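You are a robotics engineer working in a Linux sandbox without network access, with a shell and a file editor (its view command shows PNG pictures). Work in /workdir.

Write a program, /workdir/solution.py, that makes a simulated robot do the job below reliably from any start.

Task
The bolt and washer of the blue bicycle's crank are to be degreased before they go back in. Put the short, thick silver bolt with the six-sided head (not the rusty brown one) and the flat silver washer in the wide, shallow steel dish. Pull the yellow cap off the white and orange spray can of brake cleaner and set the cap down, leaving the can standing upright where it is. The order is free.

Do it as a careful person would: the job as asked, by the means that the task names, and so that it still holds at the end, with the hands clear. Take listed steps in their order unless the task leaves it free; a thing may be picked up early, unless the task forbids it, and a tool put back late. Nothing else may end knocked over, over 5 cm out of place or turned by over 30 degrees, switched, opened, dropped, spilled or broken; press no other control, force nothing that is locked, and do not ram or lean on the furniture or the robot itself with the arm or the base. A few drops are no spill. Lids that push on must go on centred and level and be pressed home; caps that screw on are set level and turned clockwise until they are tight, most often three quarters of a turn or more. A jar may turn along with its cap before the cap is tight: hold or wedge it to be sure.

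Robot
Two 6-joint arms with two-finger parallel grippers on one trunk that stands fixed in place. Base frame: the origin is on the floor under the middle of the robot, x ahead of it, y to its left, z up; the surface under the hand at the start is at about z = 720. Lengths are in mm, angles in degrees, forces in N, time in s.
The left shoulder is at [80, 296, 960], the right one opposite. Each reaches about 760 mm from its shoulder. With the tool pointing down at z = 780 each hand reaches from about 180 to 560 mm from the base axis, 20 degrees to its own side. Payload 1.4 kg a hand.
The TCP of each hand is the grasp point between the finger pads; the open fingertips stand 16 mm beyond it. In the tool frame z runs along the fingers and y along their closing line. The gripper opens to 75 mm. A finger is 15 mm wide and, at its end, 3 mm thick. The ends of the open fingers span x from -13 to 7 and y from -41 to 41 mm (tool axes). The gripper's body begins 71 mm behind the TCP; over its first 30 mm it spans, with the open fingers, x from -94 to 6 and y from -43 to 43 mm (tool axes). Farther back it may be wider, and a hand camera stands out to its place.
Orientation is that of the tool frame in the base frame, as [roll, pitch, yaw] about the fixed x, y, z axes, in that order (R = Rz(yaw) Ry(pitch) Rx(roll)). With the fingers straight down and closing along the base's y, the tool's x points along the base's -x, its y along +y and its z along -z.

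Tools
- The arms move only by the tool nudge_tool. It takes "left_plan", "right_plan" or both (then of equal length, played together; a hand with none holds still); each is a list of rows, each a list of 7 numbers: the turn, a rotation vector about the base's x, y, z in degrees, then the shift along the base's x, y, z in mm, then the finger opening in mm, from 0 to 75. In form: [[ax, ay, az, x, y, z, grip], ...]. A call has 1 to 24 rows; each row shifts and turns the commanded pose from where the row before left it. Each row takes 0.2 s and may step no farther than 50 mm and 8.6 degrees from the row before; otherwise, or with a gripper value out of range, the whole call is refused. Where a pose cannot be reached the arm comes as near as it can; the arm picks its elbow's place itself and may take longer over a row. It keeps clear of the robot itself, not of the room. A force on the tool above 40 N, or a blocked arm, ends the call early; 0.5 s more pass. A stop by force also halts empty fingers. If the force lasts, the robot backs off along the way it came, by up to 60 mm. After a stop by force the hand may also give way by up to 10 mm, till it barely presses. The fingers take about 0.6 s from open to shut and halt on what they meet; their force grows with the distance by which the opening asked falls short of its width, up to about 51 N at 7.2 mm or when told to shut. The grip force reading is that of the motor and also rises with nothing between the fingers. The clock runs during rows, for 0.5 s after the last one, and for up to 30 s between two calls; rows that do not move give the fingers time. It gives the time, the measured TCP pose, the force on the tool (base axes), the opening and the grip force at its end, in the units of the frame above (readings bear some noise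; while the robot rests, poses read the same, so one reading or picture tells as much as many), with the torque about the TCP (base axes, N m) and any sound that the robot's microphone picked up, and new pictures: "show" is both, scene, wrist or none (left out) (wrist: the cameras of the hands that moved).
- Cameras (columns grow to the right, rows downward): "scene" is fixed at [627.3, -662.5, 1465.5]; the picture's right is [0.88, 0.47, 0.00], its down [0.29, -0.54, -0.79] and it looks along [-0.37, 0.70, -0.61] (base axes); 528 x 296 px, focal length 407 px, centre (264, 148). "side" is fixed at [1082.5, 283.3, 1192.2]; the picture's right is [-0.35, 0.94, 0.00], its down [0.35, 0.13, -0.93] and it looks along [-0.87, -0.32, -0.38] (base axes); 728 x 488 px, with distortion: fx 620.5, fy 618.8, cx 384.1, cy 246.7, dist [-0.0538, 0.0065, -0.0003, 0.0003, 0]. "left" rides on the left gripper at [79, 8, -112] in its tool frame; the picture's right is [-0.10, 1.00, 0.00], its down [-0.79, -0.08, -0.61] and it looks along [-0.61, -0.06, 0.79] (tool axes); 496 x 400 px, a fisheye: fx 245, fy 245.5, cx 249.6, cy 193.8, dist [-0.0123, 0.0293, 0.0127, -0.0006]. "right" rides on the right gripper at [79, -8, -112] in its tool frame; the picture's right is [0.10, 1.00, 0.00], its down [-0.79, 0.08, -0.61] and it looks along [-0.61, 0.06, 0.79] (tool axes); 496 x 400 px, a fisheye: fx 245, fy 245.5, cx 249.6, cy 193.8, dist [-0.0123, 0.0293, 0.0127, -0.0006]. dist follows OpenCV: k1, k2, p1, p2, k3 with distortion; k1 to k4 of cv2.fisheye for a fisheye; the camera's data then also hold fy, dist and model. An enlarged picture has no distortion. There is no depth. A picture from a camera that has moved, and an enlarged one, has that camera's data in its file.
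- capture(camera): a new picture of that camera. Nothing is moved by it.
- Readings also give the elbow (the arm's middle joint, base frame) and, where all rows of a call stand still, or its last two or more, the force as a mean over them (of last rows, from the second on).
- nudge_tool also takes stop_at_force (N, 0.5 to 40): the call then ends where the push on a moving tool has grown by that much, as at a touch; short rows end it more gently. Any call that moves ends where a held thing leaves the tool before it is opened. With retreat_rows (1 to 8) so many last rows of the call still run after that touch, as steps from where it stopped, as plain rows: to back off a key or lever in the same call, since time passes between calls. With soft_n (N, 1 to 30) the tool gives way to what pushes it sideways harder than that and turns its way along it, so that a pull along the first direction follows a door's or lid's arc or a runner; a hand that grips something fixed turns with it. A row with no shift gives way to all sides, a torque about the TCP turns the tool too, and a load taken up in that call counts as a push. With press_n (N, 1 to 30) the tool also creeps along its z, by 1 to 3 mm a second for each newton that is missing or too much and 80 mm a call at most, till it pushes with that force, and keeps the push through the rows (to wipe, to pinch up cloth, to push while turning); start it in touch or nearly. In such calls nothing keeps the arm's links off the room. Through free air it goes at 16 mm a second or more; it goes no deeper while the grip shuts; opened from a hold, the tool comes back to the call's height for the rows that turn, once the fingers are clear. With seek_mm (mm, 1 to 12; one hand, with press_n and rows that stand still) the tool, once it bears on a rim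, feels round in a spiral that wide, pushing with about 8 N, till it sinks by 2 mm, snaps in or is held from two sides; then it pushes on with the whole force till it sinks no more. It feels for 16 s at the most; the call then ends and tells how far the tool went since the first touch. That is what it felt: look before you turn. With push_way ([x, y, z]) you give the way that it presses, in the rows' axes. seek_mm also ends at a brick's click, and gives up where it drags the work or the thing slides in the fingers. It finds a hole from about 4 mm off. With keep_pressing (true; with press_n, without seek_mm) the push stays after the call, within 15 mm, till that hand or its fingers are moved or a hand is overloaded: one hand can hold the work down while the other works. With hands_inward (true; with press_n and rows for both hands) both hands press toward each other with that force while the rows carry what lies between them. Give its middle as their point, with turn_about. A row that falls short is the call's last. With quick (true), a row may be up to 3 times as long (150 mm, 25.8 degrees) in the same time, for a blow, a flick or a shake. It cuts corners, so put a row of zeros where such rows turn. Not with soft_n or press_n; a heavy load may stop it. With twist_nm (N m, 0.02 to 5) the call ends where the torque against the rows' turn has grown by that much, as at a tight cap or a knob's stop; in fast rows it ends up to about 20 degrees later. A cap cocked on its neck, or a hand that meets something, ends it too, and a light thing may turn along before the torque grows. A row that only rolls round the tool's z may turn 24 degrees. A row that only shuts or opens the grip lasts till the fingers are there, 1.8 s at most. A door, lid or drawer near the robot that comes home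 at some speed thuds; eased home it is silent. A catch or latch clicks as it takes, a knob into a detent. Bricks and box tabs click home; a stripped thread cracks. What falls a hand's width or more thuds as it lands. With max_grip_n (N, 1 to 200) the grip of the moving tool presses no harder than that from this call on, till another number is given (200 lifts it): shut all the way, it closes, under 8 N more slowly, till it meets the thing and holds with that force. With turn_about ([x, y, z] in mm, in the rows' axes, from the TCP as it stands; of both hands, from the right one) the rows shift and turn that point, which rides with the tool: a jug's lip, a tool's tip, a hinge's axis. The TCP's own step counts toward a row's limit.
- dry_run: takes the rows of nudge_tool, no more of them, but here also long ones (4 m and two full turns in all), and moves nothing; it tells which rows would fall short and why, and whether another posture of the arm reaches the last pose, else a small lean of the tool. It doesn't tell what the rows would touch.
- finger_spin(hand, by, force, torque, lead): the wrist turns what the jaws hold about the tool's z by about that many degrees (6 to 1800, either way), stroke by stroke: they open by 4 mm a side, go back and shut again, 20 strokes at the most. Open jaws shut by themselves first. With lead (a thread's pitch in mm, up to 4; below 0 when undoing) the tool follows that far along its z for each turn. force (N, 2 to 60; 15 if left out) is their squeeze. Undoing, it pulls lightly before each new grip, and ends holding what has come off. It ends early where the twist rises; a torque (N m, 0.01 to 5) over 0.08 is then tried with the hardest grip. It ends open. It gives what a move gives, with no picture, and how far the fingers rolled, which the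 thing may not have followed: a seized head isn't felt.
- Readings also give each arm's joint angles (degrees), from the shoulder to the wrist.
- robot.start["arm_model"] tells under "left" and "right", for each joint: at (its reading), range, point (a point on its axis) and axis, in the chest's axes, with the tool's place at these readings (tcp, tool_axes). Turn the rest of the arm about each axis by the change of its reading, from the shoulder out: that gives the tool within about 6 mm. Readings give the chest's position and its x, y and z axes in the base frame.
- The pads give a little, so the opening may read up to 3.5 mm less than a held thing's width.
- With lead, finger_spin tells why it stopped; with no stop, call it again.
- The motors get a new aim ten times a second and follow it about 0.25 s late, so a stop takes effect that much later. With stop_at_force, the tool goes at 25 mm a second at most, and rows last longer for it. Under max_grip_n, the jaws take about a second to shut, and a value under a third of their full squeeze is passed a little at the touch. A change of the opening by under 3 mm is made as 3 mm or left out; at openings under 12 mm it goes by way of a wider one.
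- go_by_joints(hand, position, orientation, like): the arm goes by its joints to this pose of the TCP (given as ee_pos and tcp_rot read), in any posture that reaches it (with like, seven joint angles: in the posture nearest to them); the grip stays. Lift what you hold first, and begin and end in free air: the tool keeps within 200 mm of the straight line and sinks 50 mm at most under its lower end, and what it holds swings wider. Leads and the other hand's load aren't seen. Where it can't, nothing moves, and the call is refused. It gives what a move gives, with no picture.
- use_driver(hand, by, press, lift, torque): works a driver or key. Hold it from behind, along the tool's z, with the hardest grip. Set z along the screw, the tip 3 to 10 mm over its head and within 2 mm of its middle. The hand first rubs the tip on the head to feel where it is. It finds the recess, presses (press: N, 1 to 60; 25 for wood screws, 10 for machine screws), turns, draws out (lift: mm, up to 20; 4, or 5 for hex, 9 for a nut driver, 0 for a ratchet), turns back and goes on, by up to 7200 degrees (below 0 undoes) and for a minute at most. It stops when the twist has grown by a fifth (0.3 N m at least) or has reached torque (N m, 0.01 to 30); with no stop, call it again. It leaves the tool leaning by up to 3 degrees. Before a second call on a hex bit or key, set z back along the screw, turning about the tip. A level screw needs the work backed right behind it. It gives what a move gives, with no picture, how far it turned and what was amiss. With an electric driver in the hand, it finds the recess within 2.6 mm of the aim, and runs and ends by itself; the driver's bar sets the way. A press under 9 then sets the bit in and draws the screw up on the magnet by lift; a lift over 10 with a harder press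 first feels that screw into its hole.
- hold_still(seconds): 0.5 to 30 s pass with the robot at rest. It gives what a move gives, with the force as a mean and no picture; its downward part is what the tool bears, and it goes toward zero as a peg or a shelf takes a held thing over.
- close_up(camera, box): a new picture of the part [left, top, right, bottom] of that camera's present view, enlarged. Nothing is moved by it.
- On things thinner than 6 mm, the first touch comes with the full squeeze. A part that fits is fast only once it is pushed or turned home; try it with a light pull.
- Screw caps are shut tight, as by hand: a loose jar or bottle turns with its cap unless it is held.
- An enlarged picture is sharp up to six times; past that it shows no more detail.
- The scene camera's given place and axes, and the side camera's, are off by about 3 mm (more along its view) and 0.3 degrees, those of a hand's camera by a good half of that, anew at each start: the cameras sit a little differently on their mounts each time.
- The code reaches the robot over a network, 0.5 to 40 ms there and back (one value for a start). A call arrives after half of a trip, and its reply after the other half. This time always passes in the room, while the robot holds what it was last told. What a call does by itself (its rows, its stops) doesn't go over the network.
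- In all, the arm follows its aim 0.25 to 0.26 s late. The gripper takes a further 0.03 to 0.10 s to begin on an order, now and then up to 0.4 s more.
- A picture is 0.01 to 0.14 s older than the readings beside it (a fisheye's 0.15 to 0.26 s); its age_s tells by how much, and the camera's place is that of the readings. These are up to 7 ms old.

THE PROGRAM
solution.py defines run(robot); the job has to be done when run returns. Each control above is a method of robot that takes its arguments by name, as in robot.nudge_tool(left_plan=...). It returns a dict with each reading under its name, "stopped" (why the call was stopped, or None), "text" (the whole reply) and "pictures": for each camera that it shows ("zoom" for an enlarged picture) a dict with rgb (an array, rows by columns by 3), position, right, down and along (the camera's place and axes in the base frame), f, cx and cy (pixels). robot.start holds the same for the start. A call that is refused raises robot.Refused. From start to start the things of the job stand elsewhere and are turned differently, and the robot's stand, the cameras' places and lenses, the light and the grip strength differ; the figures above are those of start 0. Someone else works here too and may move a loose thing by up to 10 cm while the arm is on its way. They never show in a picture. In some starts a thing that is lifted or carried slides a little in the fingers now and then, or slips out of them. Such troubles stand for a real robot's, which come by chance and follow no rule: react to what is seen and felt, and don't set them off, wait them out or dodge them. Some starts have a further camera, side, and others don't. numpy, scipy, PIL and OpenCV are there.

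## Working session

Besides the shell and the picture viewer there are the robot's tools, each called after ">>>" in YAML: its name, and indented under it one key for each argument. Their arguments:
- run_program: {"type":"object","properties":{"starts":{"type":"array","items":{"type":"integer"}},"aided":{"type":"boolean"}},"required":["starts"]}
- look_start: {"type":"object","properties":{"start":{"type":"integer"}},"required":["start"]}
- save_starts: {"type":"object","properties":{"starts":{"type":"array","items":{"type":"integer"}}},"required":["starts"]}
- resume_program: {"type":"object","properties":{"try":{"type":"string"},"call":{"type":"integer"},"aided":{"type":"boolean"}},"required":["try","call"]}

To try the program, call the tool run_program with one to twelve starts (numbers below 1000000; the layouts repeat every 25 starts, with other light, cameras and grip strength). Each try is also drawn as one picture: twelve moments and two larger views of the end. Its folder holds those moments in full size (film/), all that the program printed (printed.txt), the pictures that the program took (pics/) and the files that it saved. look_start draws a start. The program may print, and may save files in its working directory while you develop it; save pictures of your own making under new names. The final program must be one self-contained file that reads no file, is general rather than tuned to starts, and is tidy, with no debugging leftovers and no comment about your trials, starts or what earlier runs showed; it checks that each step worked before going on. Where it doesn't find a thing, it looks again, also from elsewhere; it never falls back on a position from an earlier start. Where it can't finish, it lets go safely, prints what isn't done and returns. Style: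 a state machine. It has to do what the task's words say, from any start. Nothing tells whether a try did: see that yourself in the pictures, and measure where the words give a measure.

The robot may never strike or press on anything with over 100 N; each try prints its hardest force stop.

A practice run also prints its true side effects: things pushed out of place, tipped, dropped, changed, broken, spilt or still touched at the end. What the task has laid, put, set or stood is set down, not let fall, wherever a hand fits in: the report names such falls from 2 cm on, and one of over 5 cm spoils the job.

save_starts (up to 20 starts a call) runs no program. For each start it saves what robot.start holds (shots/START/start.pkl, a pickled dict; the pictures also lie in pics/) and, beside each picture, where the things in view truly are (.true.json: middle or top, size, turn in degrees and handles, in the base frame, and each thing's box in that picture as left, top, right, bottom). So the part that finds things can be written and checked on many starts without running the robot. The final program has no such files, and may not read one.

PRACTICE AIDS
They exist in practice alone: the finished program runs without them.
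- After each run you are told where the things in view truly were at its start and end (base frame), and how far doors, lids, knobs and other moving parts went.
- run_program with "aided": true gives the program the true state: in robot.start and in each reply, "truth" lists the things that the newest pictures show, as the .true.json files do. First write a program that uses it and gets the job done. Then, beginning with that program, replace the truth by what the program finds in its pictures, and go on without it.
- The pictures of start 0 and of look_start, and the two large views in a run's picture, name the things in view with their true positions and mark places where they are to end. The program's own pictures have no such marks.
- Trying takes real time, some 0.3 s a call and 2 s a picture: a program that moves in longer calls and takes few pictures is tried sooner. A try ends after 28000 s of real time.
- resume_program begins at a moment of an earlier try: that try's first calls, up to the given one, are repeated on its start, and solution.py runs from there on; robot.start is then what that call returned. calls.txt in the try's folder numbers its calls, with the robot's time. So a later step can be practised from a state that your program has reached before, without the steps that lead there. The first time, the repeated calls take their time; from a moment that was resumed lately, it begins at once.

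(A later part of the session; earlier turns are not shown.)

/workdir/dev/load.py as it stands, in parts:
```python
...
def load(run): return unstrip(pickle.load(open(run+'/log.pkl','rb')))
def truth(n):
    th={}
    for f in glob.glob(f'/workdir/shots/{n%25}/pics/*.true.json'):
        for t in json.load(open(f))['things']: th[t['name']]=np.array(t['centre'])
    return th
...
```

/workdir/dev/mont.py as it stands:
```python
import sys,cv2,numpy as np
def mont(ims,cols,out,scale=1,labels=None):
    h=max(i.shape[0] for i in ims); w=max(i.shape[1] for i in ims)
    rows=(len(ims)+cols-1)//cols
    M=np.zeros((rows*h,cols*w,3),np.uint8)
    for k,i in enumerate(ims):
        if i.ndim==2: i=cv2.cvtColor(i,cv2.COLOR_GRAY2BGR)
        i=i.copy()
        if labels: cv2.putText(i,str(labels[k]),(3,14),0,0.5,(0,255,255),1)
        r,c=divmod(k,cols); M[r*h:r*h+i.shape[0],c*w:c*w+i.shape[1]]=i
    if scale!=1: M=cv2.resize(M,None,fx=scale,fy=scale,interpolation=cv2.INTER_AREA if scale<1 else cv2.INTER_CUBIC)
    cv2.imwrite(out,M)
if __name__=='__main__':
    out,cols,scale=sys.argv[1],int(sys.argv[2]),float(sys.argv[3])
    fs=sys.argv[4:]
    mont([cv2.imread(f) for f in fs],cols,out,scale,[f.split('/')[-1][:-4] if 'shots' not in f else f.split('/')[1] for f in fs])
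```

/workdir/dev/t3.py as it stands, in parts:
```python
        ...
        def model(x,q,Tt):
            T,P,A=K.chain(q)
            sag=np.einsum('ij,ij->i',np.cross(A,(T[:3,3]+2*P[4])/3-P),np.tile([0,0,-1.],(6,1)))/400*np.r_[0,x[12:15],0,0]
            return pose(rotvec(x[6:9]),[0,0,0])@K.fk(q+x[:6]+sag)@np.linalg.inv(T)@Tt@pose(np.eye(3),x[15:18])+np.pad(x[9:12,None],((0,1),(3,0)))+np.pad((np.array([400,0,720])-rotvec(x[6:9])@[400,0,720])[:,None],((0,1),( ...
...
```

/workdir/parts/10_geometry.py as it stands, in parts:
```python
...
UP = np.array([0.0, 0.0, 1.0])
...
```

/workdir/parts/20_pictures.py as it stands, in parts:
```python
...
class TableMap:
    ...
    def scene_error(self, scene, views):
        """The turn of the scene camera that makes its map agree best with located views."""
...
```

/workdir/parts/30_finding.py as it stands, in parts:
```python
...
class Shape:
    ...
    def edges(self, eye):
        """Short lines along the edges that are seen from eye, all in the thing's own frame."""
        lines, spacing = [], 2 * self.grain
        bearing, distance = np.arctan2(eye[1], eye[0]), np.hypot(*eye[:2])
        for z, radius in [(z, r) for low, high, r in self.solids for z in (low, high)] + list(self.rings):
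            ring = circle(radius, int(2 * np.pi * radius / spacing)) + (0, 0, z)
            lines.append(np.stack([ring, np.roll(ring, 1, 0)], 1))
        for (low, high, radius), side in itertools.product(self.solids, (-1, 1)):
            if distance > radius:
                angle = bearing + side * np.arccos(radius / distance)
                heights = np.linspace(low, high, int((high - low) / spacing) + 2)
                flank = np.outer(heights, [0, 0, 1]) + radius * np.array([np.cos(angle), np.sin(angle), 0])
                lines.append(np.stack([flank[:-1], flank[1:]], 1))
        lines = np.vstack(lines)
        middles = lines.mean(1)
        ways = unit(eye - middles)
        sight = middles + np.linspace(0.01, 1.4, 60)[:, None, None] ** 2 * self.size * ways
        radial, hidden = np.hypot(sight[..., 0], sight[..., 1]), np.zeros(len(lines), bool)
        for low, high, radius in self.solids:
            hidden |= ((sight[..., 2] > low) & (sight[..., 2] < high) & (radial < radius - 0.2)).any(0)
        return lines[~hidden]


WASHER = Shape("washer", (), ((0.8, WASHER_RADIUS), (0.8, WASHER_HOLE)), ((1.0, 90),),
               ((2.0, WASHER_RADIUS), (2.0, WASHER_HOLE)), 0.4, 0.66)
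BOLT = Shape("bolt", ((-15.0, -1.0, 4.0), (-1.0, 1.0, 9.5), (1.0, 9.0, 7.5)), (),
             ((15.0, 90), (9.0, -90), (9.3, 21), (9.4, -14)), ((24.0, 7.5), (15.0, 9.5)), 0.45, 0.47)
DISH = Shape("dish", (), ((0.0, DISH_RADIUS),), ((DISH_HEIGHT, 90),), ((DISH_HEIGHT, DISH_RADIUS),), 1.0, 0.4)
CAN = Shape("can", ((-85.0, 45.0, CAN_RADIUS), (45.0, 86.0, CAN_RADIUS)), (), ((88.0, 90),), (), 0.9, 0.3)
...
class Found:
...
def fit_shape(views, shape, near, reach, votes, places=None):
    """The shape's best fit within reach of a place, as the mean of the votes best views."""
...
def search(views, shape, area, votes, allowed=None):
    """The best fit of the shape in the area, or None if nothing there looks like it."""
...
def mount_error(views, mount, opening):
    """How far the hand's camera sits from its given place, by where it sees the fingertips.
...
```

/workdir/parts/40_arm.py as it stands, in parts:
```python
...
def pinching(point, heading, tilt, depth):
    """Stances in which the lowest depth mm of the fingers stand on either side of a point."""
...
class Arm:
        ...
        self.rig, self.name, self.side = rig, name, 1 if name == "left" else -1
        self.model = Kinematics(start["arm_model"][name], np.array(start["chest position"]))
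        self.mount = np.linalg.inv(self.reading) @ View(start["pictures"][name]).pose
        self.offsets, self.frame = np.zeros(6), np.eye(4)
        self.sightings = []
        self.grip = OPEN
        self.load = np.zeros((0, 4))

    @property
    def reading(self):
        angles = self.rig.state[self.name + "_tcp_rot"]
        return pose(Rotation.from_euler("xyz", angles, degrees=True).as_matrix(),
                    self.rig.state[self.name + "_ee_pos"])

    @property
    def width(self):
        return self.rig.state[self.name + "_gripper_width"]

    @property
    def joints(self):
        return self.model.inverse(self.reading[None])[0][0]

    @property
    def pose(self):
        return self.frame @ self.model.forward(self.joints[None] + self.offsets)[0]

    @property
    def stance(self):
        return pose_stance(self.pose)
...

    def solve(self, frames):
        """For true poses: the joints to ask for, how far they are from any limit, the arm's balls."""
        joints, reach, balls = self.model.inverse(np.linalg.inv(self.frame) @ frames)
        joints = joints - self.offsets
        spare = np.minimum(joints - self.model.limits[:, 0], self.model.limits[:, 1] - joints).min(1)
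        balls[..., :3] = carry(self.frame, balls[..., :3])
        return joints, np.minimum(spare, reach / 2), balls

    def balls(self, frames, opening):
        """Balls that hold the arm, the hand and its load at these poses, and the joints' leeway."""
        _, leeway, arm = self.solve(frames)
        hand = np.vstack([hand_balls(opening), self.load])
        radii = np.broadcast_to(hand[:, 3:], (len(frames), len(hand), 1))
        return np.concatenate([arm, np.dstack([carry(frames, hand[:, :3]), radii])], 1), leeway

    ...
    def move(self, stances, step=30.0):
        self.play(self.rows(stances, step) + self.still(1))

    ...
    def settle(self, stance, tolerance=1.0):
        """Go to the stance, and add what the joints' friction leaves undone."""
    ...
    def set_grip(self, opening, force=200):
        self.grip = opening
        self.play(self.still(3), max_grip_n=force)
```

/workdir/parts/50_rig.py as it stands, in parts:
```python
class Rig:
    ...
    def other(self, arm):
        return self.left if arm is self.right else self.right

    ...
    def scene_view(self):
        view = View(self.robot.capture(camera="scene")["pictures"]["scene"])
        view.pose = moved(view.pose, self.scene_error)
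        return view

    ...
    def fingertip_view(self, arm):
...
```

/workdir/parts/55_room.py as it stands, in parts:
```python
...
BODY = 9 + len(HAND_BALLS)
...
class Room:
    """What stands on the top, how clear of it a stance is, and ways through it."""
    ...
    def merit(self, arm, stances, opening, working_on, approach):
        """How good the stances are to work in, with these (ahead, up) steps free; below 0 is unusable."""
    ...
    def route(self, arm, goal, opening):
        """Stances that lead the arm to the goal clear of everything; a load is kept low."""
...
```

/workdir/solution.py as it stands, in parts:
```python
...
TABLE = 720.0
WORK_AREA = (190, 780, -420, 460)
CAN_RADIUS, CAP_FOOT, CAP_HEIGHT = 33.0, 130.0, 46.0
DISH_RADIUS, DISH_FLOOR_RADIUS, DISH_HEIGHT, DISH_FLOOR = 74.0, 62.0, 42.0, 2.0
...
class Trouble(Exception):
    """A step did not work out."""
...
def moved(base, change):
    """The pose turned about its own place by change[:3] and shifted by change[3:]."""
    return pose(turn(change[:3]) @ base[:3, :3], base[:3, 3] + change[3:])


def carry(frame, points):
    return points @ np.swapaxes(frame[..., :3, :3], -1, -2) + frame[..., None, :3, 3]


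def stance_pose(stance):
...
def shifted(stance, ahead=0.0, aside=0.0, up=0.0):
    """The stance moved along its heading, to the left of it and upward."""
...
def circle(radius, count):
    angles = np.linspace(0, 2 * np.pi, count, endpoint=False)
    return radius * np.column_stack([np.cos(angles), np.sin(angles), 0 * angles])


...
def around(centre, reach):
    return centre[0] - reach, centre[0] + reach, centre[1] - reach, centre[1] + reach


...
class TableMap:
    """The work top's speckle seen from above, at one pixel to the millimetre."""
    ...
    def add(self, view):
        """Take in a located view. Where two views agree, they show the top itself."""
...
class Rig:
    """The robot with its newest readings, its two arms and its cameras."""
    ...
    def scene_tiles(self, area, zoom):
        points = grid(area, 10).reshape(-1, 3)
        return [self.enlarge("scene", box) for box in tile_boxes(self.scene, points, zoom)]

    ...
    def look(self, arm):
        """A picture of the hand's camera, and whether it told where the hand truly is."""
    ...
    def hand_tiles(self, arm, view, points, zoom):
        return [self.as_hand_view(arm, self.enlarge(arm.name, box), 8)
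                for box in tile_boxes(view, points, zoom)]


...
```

```bash
cd /workdir; cat parts/50_rig.py parts/55_room.py; cat dev/load.py; cat dev/e3.py; cat dev/t6.py
```

```text
class Rig:
    """The robot with its newest readings, its two arms and its cameras."""

    def __init__(self, robot):
        self.robot, self.state = robot, dict(robot.start)
        self.scene = View(robot.start["pictures"]["scene"])
        self.left, self.right = Arm(self, "left"), Arm(self, "right")
        self.arms = (self.left, self.right)
        self.scene_error = np.zeros(6)
        self.map = None

    def other(self, arm):
        return self.left if arm is self.right else self.right

    def nudge(self, **arguments):
        reply = self.robot.nudge_tool(**arguments)
        self.state.update(reply)
        return reply["stopped"]

    def enlarge(self, camera, box):
        return View(self.robot.close_up(camera=camera, box=box)["pictures"]["zoom"])

    def scene_view(self):
        view = View(self.robot.capture(camera="scene")["pictures"]["scene"])
        view.pose = moved(view.pose, self.scene_error)
        return view

    def scene_tiles(self, area, zoom, height=0.0):
        points = grid(area, 8, TABLE + height).reshape(-1, 3)
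        tiles = [self.enlarge("scene", box) for box in tile_boxes(self.scene, points, zoom)]
        for tile in tiles:
            tile.pose = moved(tile.pose, self.scene_error)
        return tiles

    @staticmethod
    def as_hand_view(arm, view, border):
        view.pose = arm.pose @ arm.mount
        view.hide([carry(arm.pose, part) for part in hand_parts(arm.width)], border)
        return view

    def locate(self, arm, view):
        """Learn from a picture of its camera where the hand truly is; tell whether that worked."""
        self.as_hand_view(arm, view, 5)
        located = (bool(arm.sightings) and self.map.locate(view, True)) or self.map.locate(view, False)
        seen = view.pose @ np.linalg.inv(arm.mount)
        trace("locate", arm.name, located, seen[:3, 3], seen[:3, 3] - arm.pose[:3, 3], turn_between(arm.pose, seen))  #DBG
        if located:
            arm.learn(seen)
        return located

    def look(self, arm):
        view = View(self.robot.capture(camera=arm.name)["pictures"][arm.name])
        view.located = self.locate(arm, view)
        return view

    def hand_tiles(self, arm, view, area, zoom):
        """Enlarged pictures of the part of the area that the hand's camera sees well."""
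        points = grid(area, 8).reshape(-1, 3)
        points = points[(view.pixel_size(points) < 2.2) & (unit(points - view.place) @ view.pose[:3, 2] > 0.6)]
        return [self.as_hand_view(arm, self.enlarge(arm.name, box), 8) for box in tile_boxes(view, points, zoom)]

    def fingertip_view(self, arm):
        view = View(self.robot.start["pictures"][arm.name])
        view.pose = arm.mount
        tips = view.project(np.array([[x, y, 16.0] for x in (-12, 24) for y in (-52, 52)]))
        view = self.enlarge(arm.name, np.r_[tips.min(0), tips.max(0)].astype(int).tolist())
        view.pose = arm.mount
        return view


# ---------------------------------------------------------------------------------- planning

CHEST = np.array([[-150.0, -410.0, 850.0], [115.0, 410.0, 922.0]])
STANCE_SCALE = np.array([1.0, 1.0, 1.0, 2.0, 2.5])
BODY = 9 + len(HAND_BALLS)


def ball_gaps(first, second):
    """For each set of balls in first, its least gap to the balls of second."""
    second = second[np.linalg.norm(second[:, :3] - first[..., :3].mean((0, 1)), axis=1).argsort()]
    gaps = cdist(first[..., :3].reshape(-1, 3), second[:, :3]) - second[:, 3]
    return (gaps.min(1).reshape(first.shape[:2]) - first[..., 3]).min(1)


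def coarse(balls):
    """Fewer and larger balls that hold an arm and its hand."""
    small = balls[:, 3] == 0
    _, index = np.unique(np.round(balls[small, :3] / 25), axis=0, return_index=True)
    return np.vstack([balls[~small], balls[small][index] + (0, 0, 0, 8)])


def between(first, second, step=12.0):
    count = int(np.linalg.norm((second - first) * STANCE_SCALE) / step) + 1
    return np.linspace(first, second, count + 1)[1:]


class Room:
    """What stands on the top, how clear of it a stance is, and ways through it."""

    POSTS = {"can": (CAN_RADIUS, CAP_FOOT + CAP_HEIGHT), "cap": (CAN_RADIUS, CAP_HEIGHT), "bolt": (14.0, BOLT_HEIGHT)}

    def __init__(self, rig):
        self.rig, self.things = rig, {}
        self.random = np.random.default_rng(0)

    def clearance(self, arm, stances, opening, working_on=None, alone=False):
        """The least gap (mm) between the arm and anything else, and the joints' leeway (degrees).

        While a hand works on something, its fingers and its load may touch that and the top.
        """
        balls, leeway = arm.balls(stance_pose(np.atleast_2d(stances)), opening)
        x, y, z, radius = np.moveaxis(balls, -1, 0)
        strict = np.arange(x.shape[1]) < (BODY if working_on else np.inf)
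        unknown = np.maximum(abs(y) - 430, x - 740) + radius > 0
        gaps = np.where(strict, z - radius - TABLE - np.where(unknown, 80, 8), np.inf)
        for name, thing in self.things.items():
            out = np.hypot(x - thing.place[0], y - thing.place[1])
            if name == "dish":
                share = np.clip((z - TABLE) / DISH_HEIGHT, 0, 1)
                wall = DISH_FLOOR_RADIUS + share * (DISH_RADIUS - DISH_FLOOR_RADIUS)
                gaps = np.minimum(gaps, np.hypot(out - wall, z - TABLE - share * DISH_HEIGHT) - radius - 2)
            elif name in self.POSTS:
                beside, above = out - self.POSTS[name][0], z - TABLE - self.POSTS[name][1]
                gap = np.where(np.minimum(beside, above) > 0, np.hypot(beside, above), np.maximum(beside, above))
                gaps = np.minimum(gaps, np.where(strict | (name != working_on), gap - radius, np.inf))
        outside = np.maximum(CHEST[0] - balls[..., :3], balls[..., :3] - CHEST[1]).max(-1) - radius
        gaps = np.minimum(gaps, outside).min(1)
        if not alone:
            other = self.rig.other(arm)
            gaps = np.minimum(gaps, ball_gaps(balls, coarse(other.balls(other.pose[None], other.width)[0][0])) - 10)
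        return gaps, leeway

    def merit(self, arm, stances, opening, working_on, approach):
        """How good the stances are to work in, with these (ahead, up) steps free; below 0 is unusable."""
        merit = np.full(len(stances), -np.inf)
        usable = arm.solve(stance_pose(stances))[1] > 4
        if usable.any():
            gaps, leeway = np.min([self.clearance(arm, shifted(stances[usable], ahead=ahead, up=up), opening,
                                                  working_on, alone=True)
                                   for ahead, up in [(0, 0), *approach]], 0)
            value = 100 + 2 * np.minimum(gaps, 22) + 1.5 * np.minimum(leeway, 14)
            wrist = abs(arm.solve(stance_pose(stances[usable]))[0][:, 4:] - (90, 0))
            merit[usable] = np.where((gaps > 5) & (leeway > 4), value - 0.08 * wrist.sum(1), -np.inf)
        return merit

    def route(self, arm, goal, opening):
        """Stances that lead the arm to the goal clear of everything; a load is kept low."""
        ends = np.array([arm.stance, goal], float)
        end_gaps, end_leeway = self.clearance(arm, ends, opening)

        def passable(stances, margin):
            gaps, leeway = self.clearance(arm, stances, opening)
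            away = cdist(stances * STANCE_SCALE, ends * STANCE_SCALE)
            return ((gaps > np.minimum(margin, (end_gaps - 2 + 0.15 * away).min(1)))
                    & (leeway > np.minimum(4, (end_leeway - 1 + 0.02 * away).min(1))))

        for margin, count in ((18, 0), (18, 250), (12, 500), (7, 900)):
            nodes = self.waypoints(ends, count)
            nodes = np.vstack([ends, nodes[passable(nodes, margin)]]) if count else ends
            cost = cdist(nodes * STANCE_SCALE, nodes * STANCE_SCALE) + 15
            if len(arm.load):
                height = np.maximum(nodes[:, 2] - ends[:, 2].max(), 0)
                cost *= 1 + (height[:, None] + height) / 40
            checked = set()
            for _ in range(400):
                total, before = dijkstra(cost, indices=0, return_predecessors=True)
                if np.isinf(total[1]):
                    break
                path = [1]
                while path[0]:
                    path.insert(0, before[path[0]])
                for leg in itertools.pairwise(path):
                    if leg not in checked and not passable(between(*nodes[list(leg)]), margin).all():
                        cost[leg] = cost[leg[::-1]] = np.inf
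                        break
                    checked.add(leg)
                else:
                    trace("route", arm.name, margin, count, nodes[path].round().tolist())  #DBG
                    return np.vstack([between(a, b, 24.0) for a, b in itertools.pairwise(nodes[path])])
        raise Trouble(f"the {arm.name} hand has no clear way")

    def waypoints(self, ends, count):
        shares = self.random.random((count, 1))
        nodes = ends[0] + shares * (ends[1] - ends[0]) + self.random.normal(size=(count, 5)) * (80, 70, 0, 25, 12)
        nodes[:, 2] += self.random.choice([0, 0, 30, 70, 130, 190], count)
        lifted = [shifted(end, ahead=-back, up=up) for end in ends for back in (0, 60) for up in (25, 60, 120, 180)]
        return np.vstack([nodes, *lifted])


import glob,pickle,json,time,sys
def trace(*a): pass
for f in sorted(glob.glob('/workdir/parts/*.py')): exec(compile(open(f).read(),f,'exec'))
exec(open('/workdir/dev/mont.py').read().split("if __name__")[0])
np.set_printoptions(suppress=True,linewidth=200,precision=2)
def unstrip(o):
    if isinstance(o,tuple) and len(o)==2 and isinstance(o[0],str) and o[0]=='View':
        v=View.__new__(View); v.__dict__.update(o[1]); return v
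    if isinstance(o,dict): return {k:unstrip(v) for k,v in o.items()}
    if isinstance(o,list): return [unstrip(v) for v in o]
    return o
def load(run): return unstrip(pickle.load(open(run+'/log.pkl','rb')))
def truth(n):
    th={}
    for f in glob.glob(f'/workdir/shots/{n%25}/pics/*.true.json'):
        for t in json.load(open(f))['things']: th[t['name']]=np.array(t['centre'])
    return th
class Fake:
    def __init__(s,n): s.start=pickle.load(open(f'/workdir/shots/{n}/start.pkl','rb'))
import pickle
def run(robot):
    rig=Rig(robot); D={'start':robot.start,'hand':[]}
    D['scene']=rig.scene_tiles(WORK_AREA,3)
    rig.map=TableMap(D['scene'])
    for st in [(300,300,965,0,10),(330,150,965,-20,15),(450,220,965,-10,30)]:
        for arm in (rig.left,rig.right):
            s=np.array(st)*[1,arm.side,1,arm.side,1]
            stop=arm.play(arm.rows([s])+arm.still(2))
            if stop: print(stop)
        for arm in (rig.left,rig.right):
            v,ok=rig.look(arm)
            if ok: rig.map.add(v)
            else: print('not located',arm.name,st)
            P=grid(WORK_AREA,10).reshape(-1,3); P=P[v.pixel_size(P)<1.9]
            tips=View(robot.close_up(camera=arm.name,box=[165,120,335,200])['pictures']['zoom'])
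            D['hand'].append(dict(arm=arm.name,view=v,ok=ok,tiles=rig.hand_tiles(arm,v,P,3),pose=arm.pose,mount=arm.mount,tips=tips,width=arm.width))
    def strip(o):
        if isinstance(o,View): return ('View',o.__dict__)
        if isinstance(o,dict): return {k:strip(v) for k,v in o.items()}
        if isinstance(o,list): return [strip(v) for v in o]
        return o
    pickle.dump(strip(D),open('log.pkl','wb'))
exec(open('dev/load.py').read())
for n in map(int,sys.argv[1:]):
    D=load(f'runs/006_start{n}'); th=truth(n)
    tiles=D['scene']+[t for h in D['hand'] for t in h['tiles']]; wide=[View(D['start']['pictures']['scene'])]+[h['view'] for h in D['hand']]
    for shape,name,views,k in ((WASHER,'22 mm washer',tiles,4),(BOLT,'crank bolt',tiles,5),(DISH,'parts dish',wide,2),(CAN,'brake cleaner can',wide,2)):
        t=time.time()
        sc,pl=mark_scores(views,shape,WORK_AREA) if shape is not CAN else cap_scores(views,WORK_AREA,CAP_FOOT)
        t1=time.time()-t; out=[]
        for p in peaks(sc,pl,k,2*shape.size):
            f=fit_shape(views,shape,p,8 if shape.grain<.5 else 14); s=sc[(pl==p).all(-1)][0]
            e=f.place[:2]-th[name][:2]
            out.append('%.2f/%.2f'%(s,f.fit)+(str(e.round(1)) if np.linalg.norm(e)<20 else '(%d,%d)'%tuple(p[:2]))+('L' if f.axis[2]<.9 else ''))
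        print(n,shape.name,'%.1f %.1f'%(t1,time.time()-t),*out)
```

View /workdir/start0/pics/000_side.png

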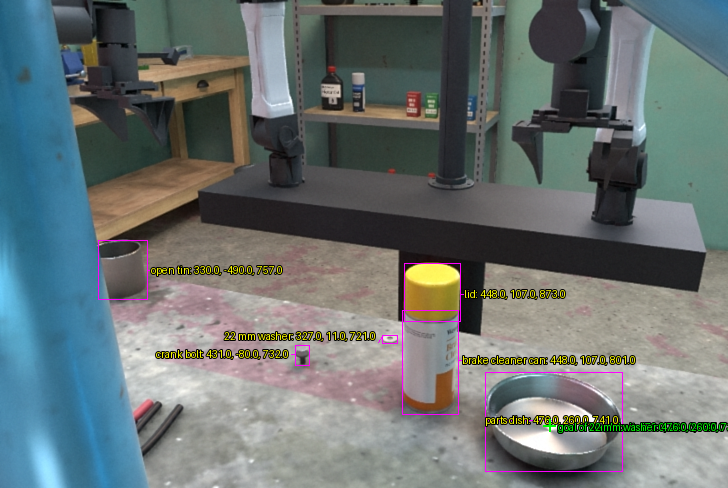

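```bash
cd /workdir; cat dev/t7.py; echo ------; cat dev/t8.py; echo -----; ls dev runs; python3 - <<'E'
exec(open('dev/load.py').read())
for n in range(25):
    t=truth(n); print(n,*[(k[:6],t[k].round().astype(int).tolist()[:2]) for k in t if k in('22 mm washer','crank bolt','parts dish','brake cleaner can')])
print(truth(0))
E
```

```text
exec(open('dev/load.py').read())
ims=[]
for n in map(int,sys.argv[1:]):
    D=load(f'runs/006_start{n}'); th=truth(n); sc=View(D['start']['pictures']['scene'])
    M=TableMap(D['scene']); vs=[h['view'] for h in D['hand']]
    e2=M.scene_error(sc,vs[:2]); e=M.scene_error(sc,vs)
    def rms(M):
        p=np.vstack([M.match(v,1,18,5,18) for v in vs[:2]]); d=np.linalg.norm(p[:,0]-p[:,1],axis=1); return np.median(d)
    r0=rms(M); old=[v.pose.copy() for v in vs[:2]]
    for t in D['scene']: t.pose=moved(t.pose,e)
    M=TableMap(D['scene']); ok=[M.locate(v,False) for v in vs[:2]]
    f=fit_shape(D['scene'],WASHER,th['22 mm washer'],20)
    print(n,e2[:3],e,'%.2f %.2f'%(r0,rms(M)),(f.place-th['22 mm washer'])[:2],turn_between(old[0],vs[0].pose),vs[0].place[2]-old[0][2,3])
    for arm in ('left','right'):
        hs=[h for h in D['hand'] if h['arm']==arm]; v=hs[0]['tips']; v.pose=hs[0]['mount']
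        im=np.max([h['tips'].rgb for h in hs],0)[...,::-1].copy()
        for s in(-1,1):
            u=v.project(np.array([7,s*37.5,16.])); c=cv2.getRectSubPix(im,(60,60),(float(u[0]),float(u[1]))); c=cv2.resize(c,None,fx=2,fy=2); cv2.drawMarker(c,(59,59),(0,255,0),0,8); ims.append(c)
mont(ims,12,'v/tips%s.png'%sys.argv[1]); print(v.pixel_size(np.array([7,37.5,16])))
------
exec(open('dev/load.py').read())
def fingertip(views,opening,side):
    area=(-4,16,side*(opening/2+1.7)-9,side*(opening/2+1.7)+9); points=grid(area,0.1,16.0)
    grey=blur(np.max([v.sample(log_grey(v.rgb),points)[0] for v in views],0),1.5)
    dark=grey<(np.percentile(grey[:15],10)+np.percentile(grey,60))/2
    labels=ndimage.label(dark)[0]; finger=labels==np.bincount(labels[0][labels[0]>0]).argmax()
    last=np.nonzero(finger.sum(1)>=12)[0].max()
    return points[last,0,0], points[last-15:last-5][finger[last-15:last-5]][:,1].mean(), finger[last-10].sum()/10
R=[]
for n in [1,2,3,5,7,8,9,10,12,16,19,21]:
    D=load(f'runs/006_start{n}')
    for arm in ('left','right'):
        hs=[h for h in D['hand'] if h['arm']==arm]
        for h in hs: h['tips'].pose=h['mount']
        w=np.mean([h['width'] for h in hs])
        a,b=[fingertip([h['tips'] for h in hs],w,s) for s in(-1,1)]
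        R.append([a[0],b[0],(a[1]+b[1])/2,(b[1]-a[1]-w)/2,a[2],b[2]])
R=np.array(R); print(R.T); print(R[::2].mean(0),R[1::2].mean(0),R.std(0)); print(hs[0]['mount'])
-----
dev:
base.py
e1.py
e2.py
e3.py
load.py
mont.py
reg.py
t1.py
t2.py
t3.py
t4.py
t5.py
t6.py
t7.py
t8.py

runs:
003_start0
004_start0
004_start10
005_start8
006_start1
006_start10
006_start12
006_start16
006_start19
006_start2
006_start21
006_start3
006_start5
006_start7
006_start8
006_start9
0 ('crank ', [431, -80]) ('parts ', [476, 260]) ('22 mm ', [327, 11]) ('brake ', [448, 107])
1 ('crank ', [336, -286]) ('parts ', [479, 221]) ('22 mm ', [296, 190]) ('brake ', [489, -81])
2 ('crank ', [359, -163]) ('parts ', [378, 261]) ('22 mm ', [415, 37]) ('brake ', [416, -100])
3 ('crank ', [489, -175]) ('parts ', [436, 224]) ('22 mm ', [288, 2]) ('brake ', [486, 63])
4 ('crank ', [379, -169]) ('parts ', [465, 194]) ('22 mm ', [309, 74]) ('brake ', [523, 36])
5 ('crank ', [458, -184]) ('parts ', [482, 191]) ('22 mm ', [579, 36]) ('brake ', [674, -36])
6 ('crank ', [393, -171]) ('parts ', [535, 141]) ('22 mm ', [371, 121]) ('brake ', [477, -28])
7 ('crank ', [559, -217]) ('parts ', [471, 198]) ('22 mm ', [389, 15]) ('brake ', [666, -16])
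8 ('crank ', [581, -46]) ('parts ', [529, 179]) ('22 mm ', [404, 141]) ('brake ', [451, -9])
9 ('crank ', [362, -147]) ('parts ', [405, 339]) ('22 mm ', [241, 158]) ('brake ', [419, -14])
10 ('crank ', [560, -112]) ('parts ', [512, 266]) ('22 mm ', [435, 70]) ('brake ', [479, -102])
11 ('crank ', [421, -242]) ('parts ', [526, 300]) ('22 mm ', [470, 162]) ('brake ', [557, -55])
12 ('crank ', [536, -292]) ('parts ', [440, 258]) ('22 mm ', [396, 20]) ('brake ', [614, 28])
13 ('crank ', [483, -62]) ('parts ', [430, 242]) ('22 mm ', [437, 67]) ('brake ', [592, -17])
14 ('crank ', [406, -145]) ('parts ', [333, 293]) ('22 mm ', [298, 117]) ('brake ', [487, -12])
15 ('crank ', [433, -260]) ('parts ', [426, 252]) ('22 mm ', [282, 104]) ('brake ', [502, -123])
16 ('crank ', [367, -114]) ('parts ', [391, 223]) ('22 mm ', [240, 152]) ('brake ', [512, 63])
17 ('crank ', [373, -102]) ('parts ', [398, 294]) ('22 mm ', [298, 190]) ('brake ', [531, 94])
18 ('crank ', [444, -46]) ('parts ', [472, 275]) ('22 mm ', [366, 93]) ('brake ', [535, 37])
19 ('crank ', [368, -225]) ('parts ', [538, 224]) ('22 mm ', [562, 56]) ('brake ', [459, -43])
20 ('crank ', [476, -116]) ('parts ', [469, 306]) ('22 mm ', [256, 164]) ('brake ', [546, 83])
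21 ('crank ', [385, -118]) ('parts ', [383, 126]) ('22 mm ', [352, -5]) ('brake ', [488, -57])
22 ('crank ', [330, -110]) ('parts ', [398, 254]) ('22 mm ', [386, 61]) ('brake ', [484, -73])
23 ('crank ', [463, -279]) ('parts ', [429, 279]) ('22 mm ', [455, 143]) ('brake ', [447, -82])
24 ('crank ', [318, -249]) ('parts ', [356, 268]) ('22 mm ', [347, 35]) ('brake ', [409, -80])
{'crank bolt': array([431., -80., 732.]), 'parts dish': array([476., 260., 741.]), '22 mm washer': array([327.,  11., 721.]), 'brake cleaner can': array([448., 107., 801.]), 'lid': array([448., 107., 873.]), 'open tin': array([ 330., -490.,  757.]), 'pedal': array([ 413., -641.,  730.]), 'pedal platform': array([ 410., -654.,  730.])}
```

```bash
cd /workdir; cat > dev/build.sh <<'E'
#!/bin/bash
# dev/build.sh [final] [extra.py]
cd /workdir
if [ "$1" = final ]; then cat parts/*.py | grep -v '#DBG$' > solution.py
else cat parts/*.py dev/harness.py $1 > solution.py; fi
python3 -m py_compile solution.py && wc -l solution.py
E
chmod +x dev/build.sh
cat > dev/harness.py <<'E'


# ---- development harness
import pickle, time, traceback
np.set_printoptions(suppress=True, linewidth=220, precision=2)
LOG = {"looks": []}
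TRACE = []
CALLS = [0, 0.0]
def trace(*a):
    TRACE.append("[%d %.0f] " % (CALLS[0], CALLS[1]) + " ".join("%.2f" % x if isinstance(x, float) else str(x) for x in a))
def keep(tag, **what):
    LOG["looks"].append(dict(tag=tag, call=CALLS[0], **what))
def strip(o):
    if isinstance(o, View): return ("View", dict(o.__dict__))
    if isinstance(o, Found): return dict(o.__dict__)
    if isinstance(o, dict): return {k: strip(v) for k, v in o.items()}
    if isinstance(o, (list, tuple)): return [strip(v) for v in o]
    return o
class Spy:
    def __init__(self, robot):
        self._r = robot; self.start = robot.start; self.Refused = robot.Refused
    def __getattr__(self, name):
        f = getattr(self._r, name)
        def call(**k):
            r = f(**k); CALLS[0] += 1
            if "time" in r: CALLS[1] = r["time"]
            if name == "nudge_tool":
                for s in ("left", "right"):
                    if s + "_plan" in k:
                        extra = [l for l in r["text"].splitlines() if any(w in l for w in ("sound", "hear", "short", "left the"))]
                        trace("   nudge", s, len(k[s + "_plan"]), np.array(r[s + "_ee_pos"]), "F", np.array(r[s + "_ft_force"]), "w", r[s + "_gripper_width"], "g", r[s + "_grasp_force"], r["stopped"] or "", *extra)
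            if r.get("truth"): LOG.setdefault("truth", []).append((CALLS[0], r["truth"]))
            return r
        return call
MAIN = run
def run(robot):
    t0 = time.time()
    try:
        MAIN(Spy(robot))
    except Exception:
        print(traceback.format_exc()[-1500:])
    finally:
        open("trace.txt", "w").write("\n".join(TRACE) + "\n")
        pickle.dump(strip(LOG), open("log.pkl", "wb"))
        print("calls %d, robot time %.0f, real %.0f, cpu %.0f" % (CALLS[0], CALLS[1], time.time() - t0, time.process_time()))
E
python3 - <<'E'
import re
p='/workdir/parts/55_room.py'; s=open(p).read()
s=s.replace("    second = second[np.linalg.norm(second[:, :3] - first[..., :3].mean((0, 1)), axis=1).argsort()]\n","")
open(p,'w').write(s)
p='/workdir/parts/30_finding.py'; s=open(p).read()
s=s.replace('''    @property
    def size(self):
        circles = [(z, r) for low, high, r in self.solids for z in (low, high)] + list(self.rings)
        return max(np.hypot(z, r) for z, r in circles)
''','''    @property
    def circles(self):
        return [(z, radius) for low, high, radius in self.solids for z in (low, high)] + list(self.rings)

    @property
    def size(self):
        return max(np.hypot(z, radius) for z, radius in self.circles)

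    def points(self, found):
        """Points on the thing's circles, where it was found."""
        rotation = Rotation.align_vectors([found.axis], [UP])[0].as_matrix()
        return np.vstack([circle(radius, 10) + (0, 0, z) for z, radius in self.circles]) @ rotation.T + found.place
''')
s=s.replace("for z, radius in [(z, r) for low, high, r in self.solids for z in (low, high)] + list(self.rings):","for z, radius in self.circles:")
open(p,'w').write(s)
E
cat > parts/60_job.py <<'E'
# ---------------------------------------------------------------------------------- the job

LOOKOUTS = ((300, 300, 965, 0, 10), (330, 150, 965, -20, 15), (450, 220, 965, -10, 30))
REST = (290, 400, 985, 0, 5)
CRUISE = TABLE + 225
PART_OPENING = 38.0


def own(arm, stance):
    """A stance of the left arm, mirrored for the right one."""
    return np.array(stance, float) * (1, arm.side, 1, arm.side, 1)


def apart(first, second):
    return np.linalg.norm((first - second)[..., :2], axis=-1)


def fan(arm, point, turns, tilts):
    """Headings, turned by turns from the way the arm reaches out to the point, with all the tilts."""
    bearing = np.degrees(np.arctan2(*(point[:2] - arm.model.base)[::-1]))
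    return (values.ravel() for values in np.meshgrid(bearing + np.asarray(turns, float), np.asarray(tilts, float)))


class Job:
    """The state machine: each state is a method that does one step and returns the next state."""

    def __init__(self, robot):
        self.rig = Rig(robot)
        self.room = Room(self.rig)
        self.things = self.room.things
        self.todo = ["washer", "bolt"]
        self.failures = dict.fromkeys(self.todo, 0)
        self.arm = self.shape = self.stance = None

    def run(self):
        state = self.calibrate
        while state:
            trace("STATE", state.__name__)  #DBG
            state = state()

    # ------------------------------------------------------------------ looking and going

    def go(self, arm, stance):
        arm.move(self.room.route(arm, stance, arm.grip))

    def rest(self, arm):
        if np.linalg.norm(arm.stance[:3] - own(arm, REST)[:3]) > 30:
            self.go(arm, own(arm, REST))

    def track(self, shape, views):
        """Follow a large thing that someone may have moved; tell whether it was seen."""
        place = self.things[shape.name].place
        found = fit_shape(views, shape, place, 12, 1)
        trace("track", shape.name, found, len(views))  #DBG
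        if found.fit < shape.least_fit:
            found = search(views, shape, around(place, 130), 1)
        if found:
            self.things[shape.name] = found
        return bool(found)

    def watch(self, arm):
        """Take new pictures, and bring the places of the hand, the can and the dish up to date."""
        view = self.rig.look(arm)
        views = [view, self.rig.scene_view()]
        keep("watch", views=views, things=dict(self.things))  #DBG
        for shape in (CAN, DISH):
            self.track(shape, views)
        return view

    def spot(self, arm, view, shape):
        """Find a small part near its known place with the hand's camera."""
        place = self.things[shape.name].place
        views = self.rig.hand_tiles(arm, view, around(place, 9), 3)
        found = fit_shape(views, shape, place, 14, 1)
        trace("spot", shape.name, found, len(views))  #DBG
        keep("spot", views=views, found=found, name=shape.name)  #DBG
        if found.fit < shape.least_fit:
            area = around(place, 125)
            found = search(self.rig.hand_tiles(arm, view, area, 2.5) + self.rig.scene_tiles(area, 3), shape, area, 2)
        if not found:
            raise Trouble(f"the {shape.name} is not where it was")
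        self.things[shape.name] = found
        return apart(found.place, place)

    # ------------------------------------------------------------------ states: getting to know the room

    def calibrate(self):
        rig = self.rig
        tiles = rig.scene_tiles(WORK_AREA, 3)
        rig.map = TableMap(tiles)
        for arm in rig.arms:
            arm.move(own(arm, LOOKOUTS[0]))
        views = [view for view in map(rig.look, rig.arms) if view.located]
        if views:
            rig.scene_error = rig.map.scene_error(rig.scene, views)
            for tile in tiles:
                tile.pose = moved(tile.pose, rig.scene_error)
            rig.map = TableMap(tiles)
        for arm in rig.arms:
            arm.sightings.clear()
        return self.survey

    def survey(self):
        rig, tips = self.rig, {arm: [] for arm in self.rig.arms}
        wide, close = [], []
        for stance, arm in itertools.product(LOOKOUTS, rig.arms):
            arm.move(own(arm, stance))
            view = rig.look(arm)
            tips[arm].append(rig.fingertip_view(arm))
            if view.located:
                rig.map.add(view)
                wide.append(view)
                close += rig.hand_tiles(arm, view, WORK_AREA, 3)
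        for arm in rig.arms:
            error = mount_error(tips[arm], arm.mount, arm.width)
            trace("mount", arm.name, error)  #DBG
            arm.remount(error)
        wide.append(rig.scene_view())
        for shape, views in ((CAN, wide), (DISH, wide), (WASHER, close), (BOLT, close)):
            found = search(views, shape, WORK_AREA, 3, self.room.unclaimed(shape.name))
            if found:
                self.things[shape.name] = found
        for arm in rig.arms:
            self.rest(arm)
        return self.choose

    def choose(self):
        if not self.todo:
            return self.finish
        self.shape = {"washer": WASHER, "bolt": BOLT}[self.todo[0]]
        return self.plan_pick

    # ------------------------------------------------------------------ states: the small parts

    def pinches(self, arm):
        """The stances in which the arm could pinch the part, with their merits."""
        part = self.things[self.shape.name]
        heading, tilt = fan(arm, part.place, range(-90, 91, 10), range(0, 51, 5))
        lying = abs(part.axis[2]) < 0.9
        if self.shape is WASHER:
            above, depth = -1.0, 2.0
        elif lying or part.axis[2] < 0:
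            above, depth = -7.5, 9.0
        else:
            above, depth = 2.0, 7.0
        stances = pinching(part.place + (0, 0, above), heading, tilt, depth)
        merits = self.room.merit(arm, stances, PART_OPENING, self.shape.name, [(0, 35), (0, 70)])
        if lying:
            merits -= 40 * abs(np.sin(np.radians(heading) - np.arctan2(part.axis[1], part.axis[0])))
        return stances, merits - 0.012 * (tilt - 10) ** 2

    def deliveries(self, arm, spots, tilts):
        """The stances in which the arm could put its fingertips over these spots, with their merits."""
        heading, tilt = fan(arm, spots.mean(0), range(-60, 61, 15), tilts)
        stances = np.vstack([pinching(spot, heading, tilt, 4.0) for spot in spots])
        return stances, self.room.merit(arm, stances, PART_OPENING, self.shape.name, [(0, 30), (0, 65)])

    def dish_spots(self):
        """Free places on the dish's floor."""
        middle = np.r_[self.things["dish"].place[:2], TABLE + DISH_FLOOR]
        spots = middle + np.vstack([circle(14, 6), circle(28, 10)])
        for name in {"washer", "bolt"} - {self.shape.name}:
            if name in self.things:
                spots = spots[apart(spots, self.things[name].place) > 30]
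        return spots

    def plan_pick(self):
        options = []
        for arm in self.rig.arms:
            stances, merits = self.pinches(arm)
            ends, end_merits = self.deliveries(arm, self.dish_spots(), range(0, 51, 5))
            change = abs(stances[:, 4, None] - ends[:, 4])
            onward = np.where(change <= 25, end_merits - 0.5 * change, -np.inf).max(1)
            total = merits + np.maximum(onward, 60)
            options.append((total.max(), arm, stances[total.argmax()]))
            trace("option", arm.name, float(total.max()), stances[total.argmax()], float(onward[total.argmax()]))  #DBG
        merit, self.arm, self.stance = max(options, key=lambda option: option[0])
        if merit < 0:
            raise Trouble(f"no hand can get at the {self.shape.name}")
        return self.approach_part

    def approach_part(self):
        arm, name = self.arm, self.shape.name
        self.rest(self.rig.other(arm))
        arm.set_grip(PART_OPENING)
        for height in (130, 32):
            self.go(arm, shifted(self.stance, up=height))
            before = self.things[name]
            self.spot(arm, self.watch(arm), self.shape)
            shift = self.things[name].place - before.place
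            if np.linalg.norm(shift) > 12 or self.things[name].axis @ before.axis < 0.9:
                return self.plan_pick
            self.stance[:3] += shift
        return self.pinch_part

    def pinch_part(self):
        arm, name = self.arm, self.shape.name
        arm.settle(shifted(self.stance, up=9), 0.8)
        before = self.things[name]
        if self.spot(arm, self.rig.look(arm), self.shape) > 8:
            return self.plan_pick
        self.stance[:3] += self.things[name].place - before.place
        arm.settle(shifted(self.stance, up=5), 0.7)
        arm.move(shifted(self.stance, up=-2.0 if self.shape is WASHER else 0.0), 3.0)
        trace("down", arm.stance - self.stance)  #DBG
        arm.set_grip(0.0)
        if not 11 < arm.width < 27:
            raise Trouble(f"the fingers missed the {name}")
        points = self.shape.points(self.things.pop(name))
        arm.load = np.pad(carry(np.linalg.inv(stance_pose(self.stance)), points), ((0, 0), (0, 1)))
        arm.move(shifted(self.stance, up=30), 8.0)
        return self.carry_part

    def carry_part(self):
        arm = self.arm
        self.watch(arm)
        tilt = self.stance[4]
        stances, merits = self.deliveries(arm, self.dish_spots(), np.arange(max(tilt - 25, 0), min(tilt + 26, 51), 5))
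        merits -= 0.5 * abs(stances[:, 4] - tilt) + 0.3 * apart(stances, self.things["dish"].place)
        if merits.max() < 0:
            raise Trouble("the dish is out of reach")
        goal = stances[merits.argmax()]
        goal[2] += TABLE + DISH_FLOOR + 0.5 - arm.balls(stance_pose(goal)[None], arm.width)[0][0, BODY:, 2].min()
        trace("deliver", goal, float(merits.max()))  #DBG
        before = self.things["dish"]
        self.go(arm, shifted(goal, up=58))
        self.watch(arm)
        if apart(self.things["dish"].place, before.place) > 12:
            return self.carry_part
        goal[:2] += (self.things["dish"].place - before.place)[:2]
        self.stance = goal
        return self.release_part

    def release_part(self):
        arm, name = self.arm, self.shape.name
        arm.move(shifted(self.stance, up=10), 12.0)
        self.rig.look(arm)
        arm.settle(shifted(self.stance, up=5), 1.5)
        arm.move(self.stance, 3.0)
        self.things[name] = Found(carry(arm.pose, arm.load[:, :3]).mean(0), UP, 1.0)
        arm.load = arm.load[:0]
        arm.set_grip(arm.width + 6)
        arm.set_grip(PART_OPENING)
        arm.move(shifted(self.stance, up=60), 12.0)
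        view = self.rig.look(arm)
        views = self.rig.hand_tiles(arm, view, around(self.things[name].place, 9), 3)  #DBG
        trace("in dish", fit_shape(views, self.shape, self.things[name].place, 25, 1), self.things[name])  #DBG
        keep("in dish", views=views, found=self.things[name], name=name)  #DBG
        self.todo.remove(name)
        return self.choose

    def finish(self):
        for arm in self.rig.arms:
            self.rest(arm)


def run(robot):
    Job(robot).run()
E
python3 - <<'E'
p='/workdir/parts/40_arm.py'; s=open(p).read()
s=s.replace('''    def solve(self, frames):''','''    def remount(self, error):
        """Take the camera to sit elsewhere on the hand, by this much in the tool frame."""
        self.mount = pose(np.eye(3), error) @ self.mount
        if self.sightings:
            self.sightings = [(joints, seen @ pose(np.eye(3), -error)) for joints, seen in self.sightings]
            self.frame = self.pose @ pose(np.eye(3), -error) @ np.linalg.inv(self.pose) @ self.frame

    def solve(self, frames):''')
open(p,'w').write(s)
p='/workdir/parts/55_room.py'; s=open(p).read()
s=s.replace('''    def clearance(self''','''    def unclaimed(self, name):
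        """A test for places where no other known thing stands."""
        others = [(thing.place, self.FOOTPRINTS[other]) for other, thing in self.things.items() if other != name]
        return lambda places: np.all([apart(places, place) > size for place, size in others]
                                     + [np.ones(places.shape[:-1], bool)], 0)

    def clearance(self''')
s=s.replace('''
    def __init__(self, rig):
        self.rig, self.things''','''    FOOTPRINTS = {"can": CAN_RADIUS, "cap": CAN_RADIUS, "dish": DISH_RADIUS, "bolt": 14.0, "washer": 14.0}

    def __init__(self, rig):
        self.rig, self.things''')
open(p,'w').write(s)
E
dev/build.sh
```

```text
1241 solution.py
```

>>> run_program:
  starts: [0]

```text
start 0: the program ran to its end; ended at 62 s after 91 calls; force stops 0; side effects: washer is still touched; picture: runs/007_start0/film.png
truly, at the start (base frame, mm): crank bolt middle [431.0, -80.0, 732.0], turned -37.0 degrees; parts dish middle [476.0, 260.0, 741.0], turned -91.0 degrees; 22 mm washer middle [327.0, 11.0, 721.0], turned -163.0 degrees; brake cleaner can middle [448.0, 107.0, 801.0], turned -168.0 degrees; lid middle [448.0, 107.0, 873.0], turned -168.0 degrees; open tin middle [330.0, -490.0, 757.0], turned -90.0 degrees; pedal middle [413.0, -641.0, 730.0], turned -10.0 degrees; pedal platform middle [410.0, -654.0, 730.0], turned to 0.0 degrees (shut 0.0, open 360.0)
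truly, at the end (base frame, mm): crank bolt middle [431.0, -80.0, 732.0], turned -37.0 degrees; parts dish middle [476.0, 260.0, 741.0], turned -91.0 degrees; 22 mm washer middle [327.0, 11.0, 721.0], turned -166.0 degrees; brake cleaner can middle [448.0, 107.0, 801.0], turned -168.0 degrees; lid middle [448.0, 107.0, 873.0], turned -168.0 degrees; open tin middle [330.0, -490.0, 757.0], turned -90.0 degrees; pedal middle [413.0, -641.0, 730.0], turned -10.0 degrees; pedal platform middle [410.0, -654.0, 730.0], turned to 0.0 degrees (shut 0.0, open 360.0); pliers handle middle [677.0, -164.0, 725.0], turned to 0.0 degrees (shut 0.0, open 28.0); screwdriver middle [708.0, 211.0, 728.0], turned -152.0 degrees; black pliers middle [675.0, -175.0, 725.0], turned 10.0 degrees; steel pin middle [729.0, 51.0, 723.0], turned -177.0 degrees; pliers handle middle [668.0, -220.0, 726.0], turned to 0.0 degrees (shut 0.0, open 28.0); red pliers middle [673.0, -242.0, 726.0], turned 2.0 degrees; 13 mm spanner middle [641.0, -290.0, 723.0], turned -177.0 degrees
truly, parts that move: pedal platform turns from 0 (shut) to 360 (open) degrees: 0 at the start, 0 to 0 on the way, 0 at the end; pliers handle turns from 0 (shut) to 28 (open) degrees: 0 at the start, 0 to 0 on the way, 0 at the end; pliers handle turns from 0 (shut) to 28 (open) degrees: 0 at the start, 0 to 0 on the way, 0 at the end; pliers handle turns from 0 (shut) to 28 (open) degrees: 0 at the start, 0 to 0 on the way, 0 at the end
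Traceback (most recent call last):
  File "solution.py", line 1235, in run
    MAIN(Spy(robot))
    ~~~~^^^^^^^^^^^^
  File "solution.py", line 1196, in run
    Job(robot).run()
    ~~~~~~~~~~~~~~^^
  File "solution.py", line 977, in run
    state = state()
  File "solution.py", line 1146, in pinch_part
    raise Trouble(f"the fingers missed the {name}")
<run_path>.Trouble: the fingers missed the washer

calls 91, robot time 62, real 100, cpu 26
```

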